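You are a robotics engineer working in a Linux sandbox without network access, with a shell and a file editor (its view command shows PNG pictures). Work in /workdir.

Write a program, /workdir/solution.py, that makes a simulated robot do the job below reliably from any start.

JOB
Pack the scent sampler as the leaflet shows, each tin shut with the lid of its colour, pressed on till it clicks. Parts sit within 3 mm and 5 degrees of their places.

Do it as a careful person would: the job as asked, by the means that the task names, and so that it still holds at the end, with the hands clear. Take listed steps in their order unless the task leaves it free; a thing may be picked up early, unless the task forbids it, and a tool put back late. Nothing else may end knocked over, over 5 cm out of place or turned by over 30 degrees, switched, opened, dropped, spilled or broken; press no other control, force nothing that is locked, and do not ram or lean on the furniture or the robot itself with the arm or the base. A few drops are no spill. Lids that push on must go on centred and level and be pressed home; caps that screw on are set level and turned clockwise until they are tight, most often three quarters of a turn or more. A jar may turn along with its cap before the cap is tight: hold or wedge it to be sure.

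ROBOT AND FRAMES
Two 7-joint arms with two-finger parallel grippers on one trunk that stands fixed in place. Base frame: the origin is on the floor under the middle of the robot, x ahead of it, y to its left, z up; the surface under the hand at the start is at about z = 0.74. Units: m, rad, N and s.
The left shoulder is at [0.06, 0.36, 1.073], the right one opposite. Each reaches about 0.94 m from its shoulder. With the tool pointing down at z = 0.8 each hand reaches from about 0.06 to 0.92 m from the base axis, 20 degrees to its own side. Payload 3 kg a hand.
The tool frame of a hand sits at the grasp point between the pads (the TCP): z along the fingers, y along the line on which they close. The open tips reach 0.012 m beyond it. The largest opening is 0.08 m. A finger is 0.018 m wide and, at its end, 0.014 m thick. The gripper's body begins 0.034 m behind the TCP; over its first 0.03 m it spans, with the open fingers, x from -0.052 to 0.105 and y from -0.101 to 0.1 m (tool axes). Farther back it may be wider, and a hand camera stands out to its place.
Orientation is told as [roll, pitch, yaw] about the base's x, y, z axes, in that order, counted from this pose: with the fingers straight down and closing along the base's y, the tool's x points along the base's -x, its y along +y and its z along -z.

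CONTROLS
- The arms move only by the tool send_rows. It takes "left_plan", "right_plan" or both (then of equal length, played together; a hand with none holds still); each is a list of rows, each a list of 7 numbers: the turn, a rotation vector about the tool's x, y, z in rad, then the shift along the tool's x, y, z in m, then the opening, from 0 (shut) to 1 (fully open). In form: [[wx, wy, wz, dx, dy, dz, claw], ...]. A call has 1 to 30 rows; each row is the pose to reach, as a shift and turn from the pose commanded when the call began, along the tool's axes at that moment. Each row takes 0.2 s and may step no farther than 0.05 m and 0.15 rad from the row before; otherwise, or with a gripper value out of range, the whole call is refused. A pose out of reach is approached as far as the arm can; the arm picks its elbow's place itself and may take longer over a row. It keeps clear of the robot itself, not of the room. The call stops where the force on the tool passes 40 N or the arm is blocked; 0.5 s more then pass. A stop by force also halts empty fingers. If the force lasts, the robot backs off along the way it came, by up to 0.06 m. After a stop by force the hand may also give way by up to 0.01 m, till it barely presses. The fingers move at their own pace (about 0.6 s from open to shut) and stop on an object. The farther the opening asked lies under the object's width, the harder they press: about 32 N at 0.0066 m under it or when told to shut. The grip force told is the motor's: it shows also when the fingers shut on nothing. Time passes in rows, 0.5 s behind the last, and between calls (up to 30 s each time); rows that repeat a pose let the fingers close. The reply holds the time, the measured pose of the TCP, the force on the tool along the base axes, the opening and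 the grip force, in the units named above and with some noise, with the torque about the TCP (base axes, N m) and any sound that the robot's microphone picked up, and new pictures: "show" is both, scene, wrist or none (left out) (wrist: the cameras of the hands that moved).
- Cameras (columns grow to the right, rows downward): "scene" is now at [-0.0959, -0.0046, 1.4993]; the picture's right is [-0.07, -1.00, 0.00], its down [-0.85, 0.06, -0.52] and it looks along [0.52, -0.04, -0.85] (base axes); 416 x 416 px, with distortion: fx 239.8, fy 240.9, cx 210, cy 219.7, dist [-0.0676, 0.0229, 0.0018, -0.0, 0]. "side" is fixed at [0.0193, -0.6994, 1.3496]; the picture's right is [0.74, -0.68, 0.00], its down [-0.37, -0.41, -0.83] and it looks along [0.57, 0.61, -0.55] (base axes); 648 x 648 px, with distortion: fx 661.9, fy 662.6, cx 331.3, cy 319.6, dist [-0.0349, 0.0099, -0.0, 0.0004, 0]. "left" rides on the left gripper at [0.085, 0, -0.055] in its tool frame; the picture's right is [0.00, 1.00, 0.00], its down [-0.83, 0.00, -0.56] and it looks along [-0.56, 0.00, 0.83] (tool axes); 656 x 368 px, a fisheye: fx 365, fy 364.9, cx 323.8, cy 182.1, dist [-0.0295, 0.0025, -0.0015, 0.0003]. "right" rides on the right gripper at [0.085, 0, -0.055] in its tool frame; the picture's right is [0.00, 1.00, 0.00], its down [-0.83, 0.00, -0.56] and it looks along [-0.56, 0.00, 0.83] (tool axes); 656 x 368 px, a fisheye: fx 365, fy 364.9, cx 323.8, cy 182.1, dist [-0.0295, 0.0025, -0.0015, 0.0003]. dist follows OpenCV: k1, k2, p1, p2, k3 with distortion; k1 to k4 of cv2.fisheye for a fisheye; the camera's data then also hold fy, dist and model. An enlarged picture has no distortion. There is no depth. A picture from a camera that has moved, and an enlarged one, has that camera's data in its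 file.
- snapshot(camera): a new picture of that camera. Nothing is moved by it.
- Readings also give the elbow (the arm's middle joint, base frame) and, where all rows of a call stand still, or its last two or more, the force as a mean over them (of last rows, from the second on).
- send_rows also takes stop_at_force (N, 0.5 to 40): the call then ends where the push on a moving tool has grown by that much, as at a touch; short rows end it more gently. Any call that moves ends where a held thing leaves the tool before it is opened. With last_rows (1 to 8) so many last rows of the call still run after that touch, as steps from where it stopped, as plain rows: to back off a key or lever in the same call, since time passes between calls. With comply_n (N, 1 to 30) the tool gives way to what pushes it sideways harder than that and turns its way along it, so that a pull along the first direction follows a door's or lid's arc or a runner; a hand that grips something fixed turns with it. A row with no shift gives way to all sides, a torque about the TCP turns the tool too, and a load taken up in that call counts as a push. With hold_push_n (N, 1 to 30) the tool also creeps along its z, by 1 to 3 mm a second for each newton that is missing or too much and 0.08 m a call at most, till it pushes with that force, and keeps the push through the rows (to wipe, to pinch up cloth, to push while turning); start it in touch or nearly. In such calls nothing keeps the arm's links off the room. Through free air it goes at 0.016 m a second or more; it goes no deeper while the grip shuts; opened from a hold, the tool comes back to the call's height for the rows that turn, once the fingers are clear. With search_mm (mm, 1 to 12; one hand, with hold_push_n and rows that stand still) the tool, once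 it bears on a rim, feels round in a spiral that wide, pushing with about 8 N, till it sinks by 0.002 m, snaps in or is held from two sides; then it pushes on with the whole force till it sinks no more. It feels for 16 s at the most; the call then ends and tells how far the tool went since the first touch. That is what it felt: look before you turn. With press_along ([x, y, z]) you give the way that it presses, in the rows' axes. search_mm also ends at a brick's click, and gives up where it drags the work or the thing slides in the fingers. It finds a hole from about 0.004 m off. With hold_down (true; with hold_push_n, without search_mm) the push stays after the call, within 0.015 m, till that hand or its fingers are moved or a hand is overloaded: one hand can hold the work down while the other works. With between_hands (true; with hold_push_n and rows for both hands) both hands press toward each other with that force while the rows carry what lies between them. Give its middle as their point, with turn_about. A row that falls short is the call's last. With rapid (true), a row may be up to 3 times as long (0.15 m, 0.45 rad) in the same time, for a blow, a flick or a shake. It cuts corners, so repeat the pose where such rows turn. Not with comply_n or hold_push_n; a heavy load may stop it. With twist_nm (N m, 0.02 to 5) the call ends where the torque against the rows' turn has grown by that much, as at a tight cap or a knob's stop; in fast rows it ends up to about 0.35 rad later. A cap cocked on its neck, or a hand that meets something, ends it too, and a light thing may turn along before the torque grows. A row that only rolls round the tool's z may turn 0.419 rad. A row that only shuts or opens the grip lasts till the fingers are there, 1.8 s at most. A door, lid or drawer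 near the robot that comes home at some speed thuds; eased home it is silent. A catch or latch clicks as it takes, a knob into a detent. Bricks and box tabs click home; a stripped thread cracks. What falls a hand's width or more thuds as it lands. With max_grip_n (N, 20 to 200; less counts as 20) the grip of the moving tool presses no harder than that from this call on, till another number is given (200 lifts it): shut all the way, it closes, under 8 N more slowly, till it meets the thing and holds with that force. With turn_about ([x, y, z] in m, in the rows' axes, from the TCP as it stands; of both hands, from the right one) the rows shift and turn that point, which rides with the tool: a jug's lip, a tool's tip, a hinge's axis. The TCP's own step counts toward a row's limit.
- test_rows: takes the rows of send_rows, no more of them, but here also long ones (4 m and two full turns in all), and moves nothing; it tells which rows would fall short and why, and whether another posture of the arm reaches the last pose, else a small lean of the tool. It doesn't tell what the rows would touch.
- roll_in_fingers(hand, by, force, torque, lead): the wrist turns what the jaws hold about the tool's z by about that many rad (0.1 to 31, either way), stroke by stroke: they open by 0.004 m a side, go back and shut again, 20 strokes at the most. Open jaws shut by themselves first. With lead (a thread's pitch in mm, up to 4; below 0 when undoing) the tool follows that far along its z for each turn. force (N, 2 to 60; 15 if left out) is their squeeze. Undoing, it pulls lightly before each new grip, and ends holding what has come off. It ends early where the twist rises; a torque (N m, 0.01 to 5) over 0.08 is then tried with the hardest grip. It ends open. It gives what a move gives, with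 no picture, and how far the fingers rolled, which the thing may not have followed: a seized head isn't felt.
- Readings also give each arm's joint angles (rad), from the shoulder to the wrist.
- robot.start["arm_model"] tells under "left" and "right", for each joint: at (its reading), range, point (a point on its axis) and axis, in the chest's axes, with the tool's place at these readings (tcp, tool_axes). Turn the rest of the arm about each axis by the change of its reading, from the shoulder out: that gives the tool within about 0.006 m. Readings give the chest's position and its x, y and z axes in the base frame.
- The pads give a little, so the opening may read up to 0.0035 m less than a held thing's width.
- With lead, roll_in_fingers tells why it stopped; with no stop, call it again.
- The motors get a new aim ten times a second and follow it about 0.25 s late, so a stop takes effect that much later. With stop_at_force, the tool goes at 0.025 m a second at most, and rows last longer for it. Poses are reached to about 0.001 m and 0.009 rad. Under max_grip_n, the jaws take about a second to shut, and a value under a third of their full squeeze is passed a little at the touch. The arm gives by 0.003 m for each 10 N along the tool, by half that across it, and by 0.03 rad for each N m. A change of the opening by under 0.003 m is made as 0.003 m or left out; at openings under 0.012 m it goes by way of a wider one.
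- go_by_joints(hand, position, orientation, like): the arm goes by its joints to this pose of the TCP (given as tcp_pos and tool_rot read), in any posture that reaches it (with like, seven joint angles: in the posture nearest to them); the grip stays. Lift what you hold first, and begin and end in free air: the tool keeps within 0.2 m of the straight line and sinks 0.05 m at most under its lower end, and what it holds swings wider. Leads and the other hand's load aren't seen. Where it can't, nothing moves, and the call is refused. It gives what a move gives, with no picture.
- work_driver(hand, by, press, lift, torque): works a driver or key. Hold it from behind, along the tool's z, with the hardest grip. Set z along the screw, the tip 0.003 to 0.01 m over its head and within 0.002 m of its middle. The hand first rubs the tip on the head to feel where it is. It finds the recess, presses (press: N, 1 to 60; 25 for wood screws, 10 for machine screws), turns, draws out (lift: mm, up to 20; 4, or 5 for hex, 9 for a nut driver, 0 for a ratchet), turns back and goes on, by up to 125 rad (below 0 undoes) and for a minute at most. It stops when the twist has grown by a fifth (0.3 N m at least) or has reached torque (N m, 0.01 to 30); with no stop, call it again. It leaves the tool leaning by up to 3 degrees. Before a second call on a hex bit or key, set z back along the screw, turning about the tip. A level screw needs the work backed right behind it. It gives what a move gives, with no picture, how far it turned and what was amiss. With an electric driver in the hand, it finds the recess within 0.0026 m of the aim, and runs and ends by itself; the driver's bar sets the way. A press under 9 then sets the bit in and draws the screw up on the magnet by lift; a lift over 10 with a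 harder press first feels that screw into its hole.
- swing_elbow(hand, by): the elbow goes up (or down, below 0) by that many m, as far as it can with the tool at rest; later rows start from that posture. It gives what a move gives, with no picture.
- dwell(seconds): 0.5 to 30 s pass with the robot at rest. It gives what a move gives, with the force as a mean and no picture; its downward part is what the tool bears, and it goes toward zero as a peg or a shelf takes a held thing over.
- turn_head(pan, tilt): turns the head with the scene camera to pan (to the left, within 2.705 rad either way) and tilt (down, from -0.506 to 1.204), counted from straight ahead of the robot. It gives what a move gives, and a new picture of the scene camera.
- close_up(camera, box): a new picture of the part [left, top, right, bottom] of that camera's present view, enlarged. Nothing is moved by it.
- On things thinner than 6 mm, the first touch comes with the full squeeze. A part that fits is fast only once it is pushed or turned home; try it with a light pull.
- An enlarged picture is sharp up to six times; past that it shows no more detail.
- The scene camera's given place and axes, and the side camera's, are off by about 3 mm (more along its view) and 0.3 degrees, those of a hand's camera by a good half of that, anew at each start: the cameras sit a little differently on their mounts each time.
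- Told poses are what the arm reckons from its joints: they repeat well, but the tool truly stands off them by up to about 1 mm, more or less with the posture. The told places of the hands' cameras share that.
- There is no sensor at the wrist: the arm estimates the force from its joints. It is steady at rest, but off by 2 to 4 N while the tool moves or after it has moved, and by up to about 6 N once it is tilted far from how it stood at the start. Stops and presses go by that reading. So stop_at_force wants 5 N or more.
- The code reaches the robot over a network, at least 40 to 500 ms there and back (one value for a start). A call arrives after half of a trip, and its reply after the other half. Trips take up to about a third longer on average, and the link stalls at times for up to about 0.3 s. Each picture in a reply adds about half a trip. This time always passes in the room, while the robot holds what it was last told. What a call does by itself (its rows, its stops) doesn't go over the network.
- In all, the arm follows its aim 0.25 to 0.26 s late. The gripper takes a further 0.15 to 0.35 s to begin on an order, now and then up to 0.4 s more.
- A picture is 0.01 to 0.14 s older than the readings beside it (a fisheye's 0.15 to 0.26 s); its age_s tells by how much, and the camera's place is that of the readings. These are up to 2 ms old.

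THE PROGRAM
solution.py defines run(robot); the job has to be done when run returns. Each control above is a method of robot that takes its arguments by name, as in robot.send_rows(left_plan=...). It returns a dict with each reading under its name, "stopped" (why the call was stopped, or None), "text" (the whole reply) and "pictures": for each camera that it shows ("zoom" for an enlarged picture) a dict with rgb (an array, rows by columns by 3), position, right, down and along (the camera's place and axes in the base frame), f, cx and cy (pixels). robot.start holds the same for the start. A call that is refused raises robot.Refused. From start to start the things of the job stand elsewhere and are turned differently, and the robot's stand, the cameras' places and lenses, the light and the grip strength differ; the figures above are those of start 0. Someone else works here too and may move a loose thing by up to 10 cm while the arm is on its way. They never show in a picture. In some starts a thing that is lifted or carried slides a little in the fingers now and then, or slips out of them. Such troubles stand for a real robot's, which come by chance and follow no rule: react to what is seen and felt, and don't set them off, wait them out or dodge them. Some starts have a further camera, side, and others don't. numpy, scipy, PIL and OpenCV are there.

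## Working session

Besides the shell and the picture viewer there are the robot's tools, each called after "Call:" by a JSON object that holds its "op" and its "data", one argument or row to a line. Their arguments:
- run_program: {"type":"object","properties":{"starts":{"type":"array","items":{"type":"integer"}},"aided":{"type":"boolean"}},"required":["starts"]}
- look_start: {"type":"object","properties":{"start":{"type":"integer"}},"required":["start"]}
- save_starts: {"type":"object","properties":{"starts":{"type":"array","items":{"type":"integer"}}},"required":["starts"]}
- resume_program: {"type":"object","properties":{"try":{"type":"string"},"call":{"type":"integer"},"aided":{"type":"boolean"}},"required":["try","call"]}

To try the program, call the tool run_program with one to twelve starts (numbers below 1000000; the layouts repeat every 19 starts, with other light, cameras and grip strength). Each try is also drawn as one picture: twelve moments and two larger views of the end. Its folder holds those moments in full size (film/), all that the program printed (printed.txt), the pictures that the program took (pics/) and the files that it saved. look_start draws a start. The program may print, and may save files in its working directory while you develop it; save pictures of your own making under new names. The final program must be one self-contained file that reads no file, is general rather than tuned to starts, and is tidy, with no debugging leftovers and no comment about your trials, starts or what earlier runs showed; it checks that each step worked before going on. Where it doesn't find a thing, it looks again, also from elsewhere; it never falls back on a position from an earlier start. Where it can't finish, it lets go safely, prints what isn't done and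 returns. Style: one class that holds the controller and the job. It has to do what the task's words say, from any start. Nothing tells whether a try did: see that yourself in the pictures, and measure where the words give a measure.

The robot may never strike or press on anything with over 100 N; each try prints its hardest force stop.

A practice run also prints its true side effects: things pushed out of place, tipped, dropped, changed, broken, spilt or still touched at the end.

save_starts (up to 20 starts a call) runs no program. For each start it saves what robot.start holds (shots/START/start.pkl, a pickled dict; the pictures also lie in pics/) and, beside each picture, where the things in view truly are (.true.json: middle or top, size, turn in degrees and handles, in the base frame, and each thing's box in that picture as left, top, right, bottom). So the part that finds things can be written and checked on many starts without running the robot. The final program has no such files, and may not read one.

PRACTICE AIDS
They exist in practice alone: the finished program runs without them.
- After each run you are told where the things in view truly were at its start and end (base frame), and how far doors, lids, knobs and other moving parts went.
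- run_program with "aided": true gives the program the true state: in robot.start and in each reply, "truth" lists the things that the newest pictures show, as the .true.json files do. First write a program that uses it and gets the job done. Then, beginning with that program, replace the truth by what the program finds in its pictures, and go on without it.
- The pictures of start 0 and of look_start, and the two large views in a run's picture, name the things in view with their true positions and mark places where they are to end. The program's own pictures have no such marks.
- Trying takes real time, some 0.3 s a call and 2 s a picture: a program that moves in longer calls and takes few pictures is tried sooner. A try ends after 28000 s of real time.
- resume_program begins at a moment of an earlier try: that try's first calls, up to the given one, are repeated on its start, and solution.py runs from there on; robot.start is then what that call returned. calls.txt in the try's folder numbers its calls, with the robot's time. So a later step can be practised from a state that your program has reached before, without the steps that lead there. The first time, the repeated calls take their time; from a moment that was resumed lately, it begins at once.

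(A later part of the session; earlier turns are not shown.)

```bash
cd /workdir && cat src/p3_move.py
```

```text
    # ------------------------------------------------------------------ arms

    def call(self, control, **arguments):
        """Runs a control and keeps its readings."""
        reply = getattr(self.robot, control)(**arguments)
        self.readings = {**self.readings, **reply}
        self.clicks += any(line.startswith("heard") and ("snap" in line or "click" in line)
                           for line in reply["text"].splitlines())
        return reply

    def tool(self, hand):
        """The measured pose of a hand's TCP."""
        turn = Rotation.from_euler("xyz", self.readings[hand + "_tool_rot"]).as_rotvec()
        return self.frame(self.readings[hand + "_tcp_pos"], turn) @ TOOL_DOWN

    def gap(self, hand):
        return self.readings[hand + "_finger_gap"]

    def joints(self, hand):
        return np.array(self.readings[hand + "_joint angles"], float)

    def kinematics(self, hand, joints):
        """Tool poses and Jacobians for rows of joint angles."""
        model, chest = self.robot.start["arm_model"][hand], self.robot.start["chest position"]
        chain, lines = self.frame(np.tile(chest, (len(joints), 1))), []
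        for k, (point, axis) in enumerate(zip(np.array(model["point"]), self.unit(model["axis"]))):
            lines.append((self.apply(chain, point[None])[:, 0], chain[:, :3, :3] @ axis))
            turn = (joints[:, k] - model["at"][k])[:, None] * axis
            chain = chain @ self.frame(point, turn) @ self.frame(-point)
        turn = Rotation.from_matrix(np.transpose(model["tool_axes"])).as_rotvec()
        tool = chain @ self.frame(model["tcp"], turn)
        return tool, np.stack([np.hstack([np.cross(axis, tool[:, :3, 3] - point), axis])
                               for point, axis in lines], -1)

    def solve(self, hand, poses):
        """Joint angles for tool poses, and whether each is reached with room to spare."""
        low, high = (np.array(self.robot.start["arm_model"][hand]["range"]) + [0.15, -0.15]).T
        low[3] = LEAST_ELBOW_BEND
        joints = np.tile(USUAL_POSTURE, (len(poses), 1))
        ease = np.array([1.0, 1.0, 0.3, 1.0, 0.6, 1.0, 3.0])
        for _ in range(30):
            tool, rates = self.kinematics(hand, joints)
            miss = np.hstack([poses[:, :3, 3] - tool[:, :3, 3], 0.3 * Rotation.from_matrix(
                poses[:, :3, :3] @ np.swapaxes(tool[:, :3, :3], 1, 2)).as_rotvec()])
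            rates[:, 3:] *= 0.3
            eased = np.swapaxes(rates * ease, 1, 2)
            step = (eased @ np.linalg.solve(rates @ eased + 2e-4 * np.eye(6), miss[..., None]))[..., 0]
            joints = joints + step / np.maximum(1, 2 * np.abs(step).max(1, keepdims=True))
            joints[:, :6] = np.clip(joints[:, :6], low[:6], high[:6])
        middle = (low[6] + high[6]) / 2
        joints[:, 6] = middle + self.wrap(joints[:, 6] - middle)
        return joints, ((np.abs(miss).max(1) < MM) & (joints[:, 6] > low[6])
                        & (joints[:, 6] < high[6]))

    def between(self, first, second, share):
        """The pose(s) that lie this share of the way from the first to the second."""
        share = np.asarray(share, float)[..., None]
        return self.nudged(first, share * (second[:3, 3] - first[:3, 3]),
                           share * self.turn_between(first, second), np.zeros(3))

    def move(self, hand, *poses, gap=None, pace=0.03, rests=0, **options):
        """Moves a hand through the poses, `pace` metres a row. Returns why it stopped, if it did."""
        if gap is not None:
            self.claws[hand] = float(np.clip(gap / WIDEST_GAP, 0, 1))
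        rows, last = [], self.aims[hand]
        for pose in poses:
            length = max(np.linalg.norm(pose[:3, 3] - last[:3, 3]) / pace,
                         np.linalg.norm(self.turn_between(last, pose)) / 0.12)
            steps = np.ones(int(np.ceil(length)) + 1)
            steps[[0, -1]] = 0.5
            rows += list(self.between(last, pose, np.cumsum(steps) / steps.sum()))
            last = pose
        rows += [last] * (rests if rows else max(1, rests))
        for first in range(0, len(rows), 16):
            chunk = np.array(rows[first:first + 16])
            steps = np.linalg.inv(self.aims[hand]) @ chunk
            plan = np.column_stack([Rotation.from_matrix(steps[:, :3, :3]).as_rotvec(),
                                    steps[:, :3, 3], np.full(len(chunk), self.claws[hand])])
            stopped = self.call("send_rows", **{hand + "_plan": plan.tolist()}, **options)["stopped"]
            self.note_aim(hand, chunk[-1], bool(stopped) or "hold_push_n" in options)
            if stopped:
                return stopped
            if (np.linalg.norm((chunk[-1] - self.aims[hand])[:3, 3]) > 0.015 and "hold_push_n" not in options
                    or np.linalg.norm(self.turn_between(chunk[-1], self.aims[hand])) > 0.1):
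                raise Shortfall(f"the {hand} arm fell short")
        return None

    def note_aim(self, hand, aim, cut_short):
        """Keeps the pose last commanded, which is steadier than the measured one, in step."""
        tool = self.tool(hand)
        shift, turn = aim[:3, 3] - tool[:3, 3], self.turn_between(tool, aim)
        if np.linalg.norm(shift) > 3 * MM or cut_short:
            shift = np.where(np.abs(shift) < MM, shift, 0)
        if np.linalg.norm(turn) > 0.03:
            turn = np.zeros(3)
        self.aims[hand] = self.nudged(tool, shift, turn, np.zeros(3))

    def swing(self, hand, pose, twist=False):
        """Takes a hand by its joints to a pose high up; with `twist`, to one that is not for work."""
        if self.aims[hand][2, 3] < SWING_HEIGHT - 0.03:
            self.carry(hand, self.shifted(self.aims[hand], UP * (SWING_HEIGHT - self.aims[hand][2, 3])))
        joints = self.solve(hand, pose[None])[0][0]
        self.astir.add(hand)
        self.twisted = self.twisted | {hand} if twist else self.twisted - {hand}
        turn = Rotation.from_matrix((pose @ TOOL_DOWN)[:3, :3]).as_euler("xyz")
        try:
            stopped = self.call("go_by_joints", hand=hand, position=pose[:3, 3].tolist(),
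                                orientation=turn.tolist(), like=joints.tolist())["stopped"]
        except self.robot.Refused:
            self.carry(hand, *self.winding(hand, pose), rests=2)
            return
        self.note_aim(hand, pose, bool(stopped))
        self.check_hold(stopped)
        if stopped:
            raise Trouble(stopped)

    def winding(self, hand, pose):
        """Poses on a straight line to `pose` that roll the wrist the way round that it can go."""
        start, now = self.aims[hand], self.joints(hand)
        joints = self.solve(hand, pose[None])[0][0]
        if abs(joints[6] - now[6]) < 1.2:
            return [pose]
        poses = []
        for share in (1 / 3, 2 / 3):
            midway = self.between(start, pose, share)
            along = self.unit(start[:3, 2] * (1 - share) + pose[:3, 2] * share)
            hint = self.kinematics(hand, (now + (joints - now) * share)[None])[0][0, :3, 0]
            across = self.unit(np.cross(along, hint))
            midway[:3, :3] = np.column_stack([np.cross(across, along), across, along])
            poses.append(midway)
        return poses + [pose]

    # ------------------------------------------------------------------ cameras

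    def viewing(self, eye, target, heading=0.0):
        """The tool pose that puts its camera at `eye`, facing `target`, fingers toward `heading`."""
        along = self.unit(np.subtract(target, eye))
        right = self.unit(np.cross([np.cos(heading), np.sin(heading), 0], along))
        camera = self.frame(eye)
        camera[:3, :3] = np.column_stack([right, np.cross(along, right), along])
        return camera @ np.linalg.inv(self.mount)

    def taken_by(self, hand, raw):
        """A picture with its camera's place corrected, and with the hands as they stand."""
        tool, other = self.tool(hand), OTHER[hand]
        picture = self.develop(raw, self.hand_solids(tool, self.gap(hand))[:2]
                               + self.hand_solids(self.tool(other), self.gap(other)))
        self.displace(picture, tool @ self.camera_errors[hand] @ np.linalg.inv(tool))
        return picture

    def displace(self, picture, change):
        picture.position = self.apply(change, picture.position[None])[0]
        picture.axes = change[:3, :3] @ picture.axes

    def glance(self, hand):
        """The whole view of a hand's camera."""
        return self.taken_by(hand, self.call("snapshot", camera=hand)["pictures"][hand])

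    def zoom(self, hand, points, least=45):
        """An enlarged view of the points, as far as a hand's camera sees them."""
        lens, place = self.lenses[hand], self.tool(hand) @ self.mount
        lens.position, lens.axes = place[:3, 3], place[:3, :3]
        spots = np.clip(self.project(lens, np.asarray(points, float)), 0, lens.size)
        half = int(np.clip(np.ptp(spots, axis=0).max() / 2 + lens.f / 30, least, lens.size[1] // 2))
        middle = np.clip((spots.min(0) + spots.max(0)) / 2, half, lens.size - half).astype(int)
        box = [*(middle - half).tolist(), *(middle + half).tolist()]
        return self.taken_by(hand, self.call("close_up", camera=hand, box=box)["pictures"]["zoom"])
```

```bash
cd /workdir && cat src/p4_find.py
```

```text
    # ------------------------------------------------------------------ finding things

    def resting_ways(self, name, way):
        """Orientations in which a thing may rest: "upright", "leaning" on an edge or "fallen"."""
        shape = self.shapes[name]
        step = min(0.3, 0.011 / shape.radius)
        turns = self.frame(turn=np.arange(0, shape.period or step, step)[:, None] * UP)
        if way == "upright":
            return turns
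        headings = self.frame(turn=np.arange(0, 2 * np.pi, step)[:, None] * UP)
        if way == "leaning":
            lean = self.frame(turn=(min(0.45, 0.016 / shape.radius), 0, 0))
            if shape.period:
                headings = headings[::len(headings) // 4]
            return (headings[:, None] @ lean @ np.linalg.inv(headings)[:, None] @ turns).reshape(-1, 4, 4)
        return np.concatenate([headings @ self.frame(turn=(shape.lying, 0, 0)),
                               turns @ self.frame(turn=(np.pi, 0, 0))])

    def guesses(self, name, pictures, middle, span, way):
        """Poses on a grid round `middle`, as far as the thing's main paint shows nearby.

        What has been in a hand may have come to lie on top of something else.
        """
        shape = self.shapes[name]
        spots = shape.spots[shape.paints == shape.paints[0]]
        anchor = spots.mean(0).astype(float)
        reach = np.linalg.norm(spots - anchor, axis=1).min() + 5 * MM
        ways = self.resting_ways(name, way)
        ways[:, 2, 3] = (shape.floor - BOARD_TOP) / 2 - self.apply(ways, shape.corners)[..., 2].min(1)
        anchors = self.apply(ways, anchor[None])[:, 0]
        step = shape.grid * (1.5 if way != "upright" else 1)
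        heights = BOARD_TOP + np.arange(5 if name in self.handled else 1) * 11 * MM
        feet = np.stack(np.meshgrid(*[np.arange(-side, side + step, step) + centre for centre, side
                                      in zip(middle, np.broadcast_to(span, 2))], heights), -1).reshape(-1, 3)
        feet = feet[(feet[:, 2] == BOARD_TOP) | (
            self.clearance(self.frame(feet), np.zeros((1, 3)), [name], -np.inf) < 0.025)]
        grid = feet + UP * anchors[:, 2].mean()
        likely = np.zeros(len(grid), bool)
        for picture in pictures:
            bare = (picture.paints[shape.paints[0]] < 0.6).astype(np.uint8)
            bare = cv2.morphologyEx(bare, cv2.MORPH_CLOSE, np.ones((2, 2), np.uint8))
            columns, rows, inside = self.pixels(picture, grid)
            likely |= inside & (cv2.distanceTransform(bare, cv2.DIST_L2, 3)[rows, columns] / picture.f
                                * np.linalg.norm(grid - picture.position, axis=1) < reach)
        likely &= self.clearance(self.frame(grid), np.zeros((1, 3)), self.may_overlap(name), -np.inf) > 4 * MM
        places, which = np.divmod(self.random.permutation(likely.sum() * len(ways))[:250000], len(ways))
        return self.shifted(ways[which], feet[likely][places] - anchors[which] * [1, 1, 0])

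    def sightings(self, name, pictures, middle, span, way):
        """Fits of a thing within `span` of `middle`, each rated picture by picture."""
        shape, level = self.shapes[name], way == "upright"
        poses = self.guesses(name, pictures, middle, span, way)
        swing = min(0.15, 0.006 / shape.radius)
        spin = swing if shape.period or not level else 0
        lift = 5 * MM if name in self.handled else max(0, shape.floor - BOARD_TOP) / 2
        freedom = [shape.grid * 0.7] * 2 + ([lift, 0, 0] if level else [0.004, swing, swing]) + [spin]
        doubt = [0.01, 0.01] + ([1.5 * MM + lift, 0.006, 0.006] if level else [0.01, 0.2, 0.2])
        screens = self.screens(name)
        for pose in self.search(shape, poses, pictures, freedom, 8 if shape.slides else 4,
                                lambda pose: self.is_taken(name, pose, pictures)):
            if shape.slides:
                pose = self.slid(shape, self.fit(shape, pose, pictures, doubt + [0.2], screens).pose, pictures)
            sighting = self.fit(shape, pose, pictures, doubt + [0.2], screens)
            apart = [self.fit(shape, sighting.pose, [picture], [MM] * 3 + [0.003] * 3, screens, MM)
                     for picture in pictures]
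            sighting.score = np.average([fit.score for fit in apart],
                                        weights=[fit.count + 1e-6 for fit in apart])
            sighting.score *= self.ends_seen(name, sighting.pose, pictures)
            yield sighting

    def ends_seen(self, name, pose, pictures):
        """A factor, 0.6 to 1, for how well a slat stands out from what lies beyond its ends."""
        shape, shares = self.shapes[name], [[1.0], [1.0]]
        for picture in pictures if shape.slides else ():
            for end, side in enumerate((-1, 1)):
                along = side * (shape.corners[:, 0].max() + np.array([-7, -5, 5, 7]) * MM)
                points = self.apply(pose, shape.centre + along[:, None] * [1, 0, 0])
                columns, rows, inside = self.pixels(picture, points)
                if inside.all() and not self.hidden(picture.position, points[:2],
                                                    picture.screens + self.screens(name)).any():
                    step = np.linalg.norm([1, 1, -1, -1] @ picture.tone[rows, columns]) / 2
                    shares[end].append(min(1.0, step / 0.25))
        return 0.6 + 0.4 * min(np.mean(end[1:] or end) for end in shares)

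    def slid(self, shape, pose, pictures):
        """A slat's pose moved along its length to where its ends and notches show best."""
        poses = pose @ self.frame(np.arange(-50, 51)[:, None] * [MM, 0, 0])
        return poses[np.argmax(sum(self.edge_match(shape, poses, picture, 1)[0] for picture in pictures))]

    def screens(self, *but):
        """The known things that may hide others."""
        return [(pose, self.shapes[name].opaque) for name, pose in self.poses.items()
                if name not in but and name not in self.lost]
```

```bash
cd /workdir && cat src/p5_plan.py
```

```text
    # ------------------------------------------------------------------ planning

    def clearance(self, poses, points, but=(), floor=BOARD_TOP, more=()):
        """For each pose, how far its points stay from the floor, the known things and `more`."""
        cloud = self.apply(poses.astype(np.float32), points.astype(np.float32))
        least = np.minimum(cloud[..., 2].min(1) - floor, 0.04)
        cloud = cloud.reshape(-1, 3)
        things = [(pose, self.shapes[name].solids) for name, pose in self.poses.items()
                  if name not in but]
        for pose, solids in things + list(more):
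            corners = self.apply(pose, np.vstack([solid.corners for solid in solids]))
            near = np.flatnonzero(((cloud > corners.min(0) - 0.04)
                                   & (cloud < corners.max(0) + 0.04)).all(1))
            if len(near):
                local = self.apply(np.linalg.inv(pose), cloud[near])
                depths = [(local @ s.planes[:, :3].T + s.planes[:, 3]).max(1) for s in solids]
                np.minimum.at(least, near // len(points), np.min(depths, 0))
        return least

    def other_hand(self, hand, planned=False):
        """The other hand as an obstacle; with `planned`, where it will be when this one moves."""
        other = OTHER[hand]
        pose = self.parks[other] if planned and other != self.holder else self.tool(other)
        return self.hand_solids(pose, self.gap(other))

    def awkwardness(self, hand, tools):
        """The cost of tool poses for lean, roll and stretch; infinite where they are out of reach.

        After setbacks, chance has a say, so that what has failed is tried in another way.
        """
        joints, reached = self.solve(hand, tools)
        lean = np.pi - self.tilt(tools)
        cost = 2 * lean + 0.1 * joints[:, 6] ** 2 + 0.5 * np.maximum(0, 1.2 - joints[:, 3])
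        cost += 6 * np.maximum(0, -np.sign(self.shoulders[hand][1]) * tools[:, 1, 3] - 0.15)
        cost += 0.7 * max(0, self.setbacks - 1) * self.random.random(len(tools))
        return np.where(reached, cost, np.inf)

    def options(self, hand, name, pose, holds=None):
        """The tool poses of all holds and spins on a thing at `pose`, their cost and room."""
        shape = self.shapes[name]
        spun = pose @ self.frame(turn=(shape.spins[:, None] if holds is None else [[0]]) * UP)
        holds = holds or shape.holds
        tools = np.array([spun @ hold.grasp for hold in holds])
        cost, room = np.full(tools.shape[:2], np.inf), np.zeros(tools.shape[:2])
        fair = (tools[..., 2, 2] < -0.5) & (np.abs(tools[..., 2, 1]) < 0.45)
        if fair.any():
            cost[fair] = self.awkwardness(hand, tools[fair])
        floor = min(BOARD_TOP, self.apply(pose, shape.corners)[:, 2].min() + MM)
        carried = self.riders(name)
        for k, hold in enumerate(holds):
            fair = np.isfinite(cost[k])
            if fair.any():
                fingers = self.hand_points(hold.width + LEAST_SPARE) - UP * hold.graze
                room[k, fair] = np.minimum(
                    self.clearance(tools[k, fair], fingers, carried, floor),
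                    self.clearance(tools[k, fair], self.hand.body_skin, carried, floor) - 2 * MM)
                cost[k] += hold.penalty + 4 * np.abs(tools[k, :, 2, 1])
        cost += np.where(room > 1.2 * MM, np.maximum(0, 1 - room / (5 * MM)), np.inf)
        return Record(hand=hand, holds=holds, tools=tools, cost=cost, room=room)

    def makeshift_holds(self, name):
        """Ways for upright fingers to pinch a thing, however it lies."""
        shape, pose, holds = self.shapes[name], self.poses[name], []
        cloud = self.apply(pose, self.skin(shape.solids, 3 * MM))
        for along in np.arange(-3, 4) * 0.28 * shape.radius if shape.slides else [0]:
            for turn in np.arange(0, 6.2, np.pi if shape.slides else np.pi / 8) + self.yaw(pose):
                tool = self.frame(self.place_of(name) + along * pose[:3, 0], turn * UP) @ TOOL_DOWN
                local = self.apply(np.linalg.inv(tool), cloud)
                local = local[np.abs(local[:, 0]) < 0.01]
                low, high = local.min(0), local.max(0)
                for share in (0.55, 0.75, 1.0) if high[1] - low[1] < 0.066 else ():
                    tips = low[2] + share * (high[2] - low[2])
                    grasp = tool @ self.frame((0, (low[1] + high[1]) / 2, tips - 0.012))
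                    holds.append(Record(width=high[1] - low[1], graze=3 * MM,
                                        penalty=2 - share + 30 * (high[1] - low[1]) + 10 * abs(along),
                                        grasp=np.linalg.inv(pose) @ grasp))
        return holds

    def riders(self, name):
        """A thing and what moves with it."""
        if name.endswith("lid") and name in self.packed:
            return [name, PLAN[name][0]]
        return [name]

    def best_move(self, name, picks, drops, shifts):
        """The cheapest way to take a thing by one of `picks` and leave it by one of `drops`.

        `shifts` tells by how many spins the two may differ.
        """
        best = Record(cost=np.inf)
        for pick, drop in zip(picks, drops):
            for shift in shifts:
                ends = np.roll(drop.tools, -shift, 1)
                turn = np.arccos(np.clip((pick.tools[..., :3, 0] * ends[..., :3, 0]).sum(-1), -1, 1))
                cost = pick.cost + np.roll(drop.cost, -shift, 1) + 0.1 * turn
                cost += 0.3 * (pick.hand != self.working)
                k = np.unravel_index(np.argmin(cost), cost.shape)
                if cost[k] < best.cost:
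                    first = self.take(name, pick, k)
                    best = Record(cost=cost[k], first=first, second=None, final=False,
                                  end=ends[k] @ np.linalg.inv(first.grasp),
                                  room=np.roll(drop.room, -shift, 1)[k])
        return best

    def take(self, name, pick, index):
        """One of a hand's options on a thing where it lies."""
        return Record(hand=pick.hand, width=pick.holds[index[0]].width, room=pick.room[index],
                      grasp=np.linalg.inv(self.poses[name]) @ pick.tools[index])

    def best_relay(self, name, picks, drops):
        """The cheapest way to take a thing with one hand and leave it with the other."""
        shape, pairs = self.shapes[name], []
        spins = self.frame(turn=np.arange(0, 6, shape.period or np.pi / 2)[:, None] * UP)
        for pick, drop in zip(picks, drops[::-1]):
            for a in np.flatnonzero(np.isfinite(pick.cost.min(1))):
                giver = shape.holds[a]
                first = self.take(name, pick, (a, pick.cost[a].argmin()))
                solids = self.hand_solids(first.grasp, giver.width + 0.02)
                for b in np.flatnonzero(np.isfinite(drop.cost.min(1))):
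                    taker, k = shape.holds[b], (b, drop.cost[b].argmin())
                    grasps = first.grasp @ np.linalg.inv(giver.grasp) @ spins @ taker.grasp
                    points = np.vstack([self.hand_points(taker.width + 0.02)[::3], self.hand.body_skin])
                    rooms = self.clearance(grasps, points, self.poses, -np.inf, solids)
                    pairs += [Record(cost=pick.cost[a].min() + drop.cost[k] - 60 * min(room, 0.03),
                                     first=first, final=False, room=drop.room[k],
                                     end=drop.tools[k] @ np.linalg.inv(grasp),
                                     second=Record(hand=drop.hand, width=taker.width, grasp=grasp))
                              for grasp, room in zip(grasps, rooms) if room > 5 * MM]
        for move in sorted(pairs, key=lambda pair: pair.cost)[:12]:
            move.meeting = self.meeting(name, move.first, move.second)
            if move.meeting is not None:
                return move
        return Record(cost=np.inf)

    def meeting(self, name, *takes):
        """A pose in the air in which two hands can both hold a thing, if there is one."""
        poses = self.frame(MEETING_POINT, Rotation.random(2000, random_state=self.random).as_rotvec())
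        poses = poses @ self.frame(-self.shapes[name].centre)
        inward = {"left": -1, "right": 1}
        facing = np.min([inward[take.hand] * (poses @ take.grasp)[:, 1, 2]
                         - 0.4 * (poses @ take.grasp)[:, 2, 2] for take in takes], 0)
        poses = poses[np.argsort(-facing)[:120]]
        cost = np.zeros(len(poses))
        for take in takes:
            for back in (0, STAND_OFF):
                joints, reached = self.solve(take.hand, poses @ take.grasp @ self.frame(-back * UP))
                cost += np.where(reached, ((joints - USUAL_POSTURE) ** 2) @ [1, 1, 1, 1, 1, 1, 0.2], np.inf)
        return poses[np.argmin(cost)] if np.isfinite(cost.min()) else None

    def goal(self, name):
        base, x, y, z, turn = PLAN[name]
        return self.poses[base] @ self.frame(np.array([x, y, z]) * MM, np.radians(turn) * UP)

    def board_grid(self, step, margin):
        """Points on the board, `step` apart and `margin` within the part known to be level."""
        grid = np.stack(np.meshgrid(np.arange(0.3, 0.9, step), np.arange(-0.7, 0.6, step),
                                    [BOARD_TOP]), -1).reshape(-1, 3)
        return grid[(grid[:, :2] @ self.board_outline[:, :2].T + self.board_outline[:, 2]).max(1) < -margin]

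    def free_spots(self, name, near):
        """Level poses on the board with room for a thing, by their distance from the points `near`."""
        shape = self.shapes[name]
        grid = self.board_grid(0.015, shape.radius / 2)
        spots = self.frame(grid, UP * (self.yaw(self.poses[name]) if shape.period else 0))
        room = self.clearance(spots, shape.skin, [name], -np.inf)
        cost = sum(np.linalg.norm(grid - point, axis=1) for point in near) - 4 * room
        cost[room < 12 * MM] = np.inf
        while np.isfinite(cost.min()):
            k = np.argmin(cost)
            yield spots[k]
            cost[np.linalg.norm(grid - grid[k], axis=1) < 0.05] = np.inf

    def route(self, name):
        """The next move of a thing: to its place, or to a spot from where it can get there."""
        shape, here, goal = self.shapes[name], self.poses[name], self.goal(name)
        count, upright = len(shape.spins), self.tilt(here) < 0.12
        if shape.period:
            shifts = [0, count // 2]
        else:
            shifts = [0] if name in self.labelled else range(count)
        picks = [self.options(hand, name, here) for hand in HANDS]
        drops = [self.options(hand, name, goal) for hand in HANDS]
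        if not np.isfinite([drop.cost for drop in drops]).any():
            raise Trouble(f"no hand can get at the place of the {name}")
        best = Record(cost=np.inf)
        if shape.period or upright and (name in self.labelled or not name.endswith("tin")):
            best = self.best_move(name, picks, drops, shifts)
            best.final = True
        spots = list(islice(self.free_spots(name, (here[:3, 3], goal[:3, 3])), 20))
        for tried, spot in enumerate(spots):
            if best.cost < 3.5 + tried or self.tilt(here) > (0.7 if shape.slides else 1.1):
                break
            rests = [self.options(hand, name, spot) for hand in HANDS]
            for k in [0] if shape.period else range(count):
                move = self.best_move(name, picks, rests, [k])
                onward = self.best_move(name, rests, drops, [shift - k for shift in shifts])
                move.cost += 2.5 + min(onward.cost, np.inf if upright else 6)
                best = min(best, move, key=lambda move: move.cost)
        for end in [goal] * bool(shape.period) + spots[:8]:
            if not np.isfinite(best.cost):
                best = self.best_relay(name, picks, [self.options(hand, name, end) for hand in HANDS])
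                best.final = end is goal
        return best if np.isfinite(best.cost) else self.clearing(name, picks)

    def clearing(self, name, picks):
        """A move that takes a thing, just as it lies, to a free spot between the arms, or None."""
        here = self.poses[name]
        if not np.isfinite([pick.cost for pick in picks]).any():
            holds = self.makeshift_holds(name)
            picks = [self.options(hand, name, here, holds) for hand in HANDS if holds]
        for pick in sorted(picks, key=lambda pick: pick.cost.min()):
            if np.isfinite(pick.cost.min()):
                first = self.take(name, pick, np.unravel_index(pick.cost.argmin(), pick.cost.shape))
                end = self.resting_place(name, first.hand, first.grasp, first.width, [here])
                if end is not None:
                    return Record(cost=pick.cost.min(), first=first, second=None, final=False, end=end, room=0.01)
        return None

    def resting_place(self, name, hand, grasp, width, ways):
        """Where a hand can lay a thing down in the open, tilted as one of the `ways`; or None."""
        shape = self.shapes[name]
        turns = self.frame(turn=np.arange(12)[:, None] * np.pi / 6 * UP)
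        poses = np.concatenate([turns @ way for way in ways])
        poses = poses[(poses @ grasp)[:, 2, 2] < -0.5]
        bottoms = self.apply(poses, shape.centre[None])[:, 0]
        bottoms[:, 2] = self.apply(poses, shape.corners)[..., 2].min(1)
        grid = self.board_grid(0.03, shape.radius / 2)
        grid = grid[np.argsort(np.linalg.norm(grid[:, :2] - MEETING_POINT[:2], axis=1))]
        points = np.vstack([self.hand_points(width + 0.024)[::4], self.hand.body_skin,
                            self.apply(np.linalg.inv(grasp), shape.skin)])
        for margin in (0.015, 0.006) if len(poses) else ():
            for spot in grid:
                ends = self.shifted(poses, spot - bottoms)
                ends = ends[self.clearance(ends @ grasp, points, [name], -np.inf) > margin]
                cost = self.awkwardness(hand, ends @ grasp) if len(ends) else [np.inf]
                if np.isfinite(min(cost)):
                    return ends[np.argmin(cost)]
        return None

    def vantage(self, point, distance, earlier=(), subject=()):
        """A free hand and a tool pose to look at a point from, unlike the `earlier` eyes."""
        hands = [hand for hand in HANDS if hand != self.holder]
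        views = [(heading, slant) for heading in np.arange(16) * np.pi / 8
                 for slant in ((0.85, 1.1) if self.holder else (0.3, 0.6, 0.85))]
        ways = np.array([[np.cos(h) * np.sin(s), np.sin(h) * np.sin(s), -np.cos(s)] for h, s in views])
        eyes = point - distance * ways
        tools = np.array([self.viewing(eye, point, view[0]) for eye, view in zip(eyes, views)])
        points = np.vstack([self.hand_points(WIDEST_GAP)[::5], self.hand.body_skin])
        cost = np.where(self.clearance(tools, points) > 0.025, 0.0, np.inf)
        cost += [2.0 * self.hidden(eye, point[None], self.screens(*subject))[0] for eye in eyes]
        for eye in earlier:
            cost += 6 * np.maximum(0, ways @ self.unit(point - eye) - 0.5) ** 2 / 0.25
        costs = np.array([np.where(
            self.clearance(tools, points, self.poses, more=self.other_hand(hand, True)) > 0.035,
            cost + self.awkwardness(hand, tools) + (hand != self.working), np.inf) for hand in hands])
        hand, view = np.unravel_index(np.argmin(costs), costs.shape)
        if np.isfinite(costs[hand, view]):
            return hands[hand], tools[view]
        if distance > 0.5:
            raise Trouble("there is nowhere to look from")
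        return self.vantage(point, distance + 0.06, earlier, subject)

    def crossing(self, hand, target, points, but, margin):
        """The lowest way across to above `target` on which the tool's `points` keep clear."""
        start, clear, beside = self.aims[hand], [], self.other_hand(hand)
        middles = self.winding(hand, target)[:-1] or [self.between(start, target, 0.5)]
        inward = self.unit((self.shoulders[hand] - middles[0][:3, 3]) * [1, 1, 0])
        lowest = min(start[2, 3], target[2, 3])
        tries = [(rise, detour) for rise in np.arange(0, 0.4, 0.012) for detour in (0, 0.06, 0.14)]
        for rise, detour in sorted(tries, key=lambda pair: pair[0] + 0.6 * pair[1]):
            way = [start, *(self.shifted(pose, inward * detour) for pose in middles), target]
            way = np.array([self.shifted(pose, UP * max(0, lowest + rise - pose[2, 3])) for pose in way])
            steps = np.concatenate([self.between(a, b, np.linspace(0, 1, 14))
                                    for a, b in zip(way, way[1:])])
            if len(clear) < 8 and self.clearance(steps, points, but, more=beside).min() > margin:
                clear.append(list(way))
                if self.solve(hand, way[1:-1])[1].all():
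                    return clear[-1]
        if not clear:
            raise Trouble("the way is blocked")
        return clear[0]
```

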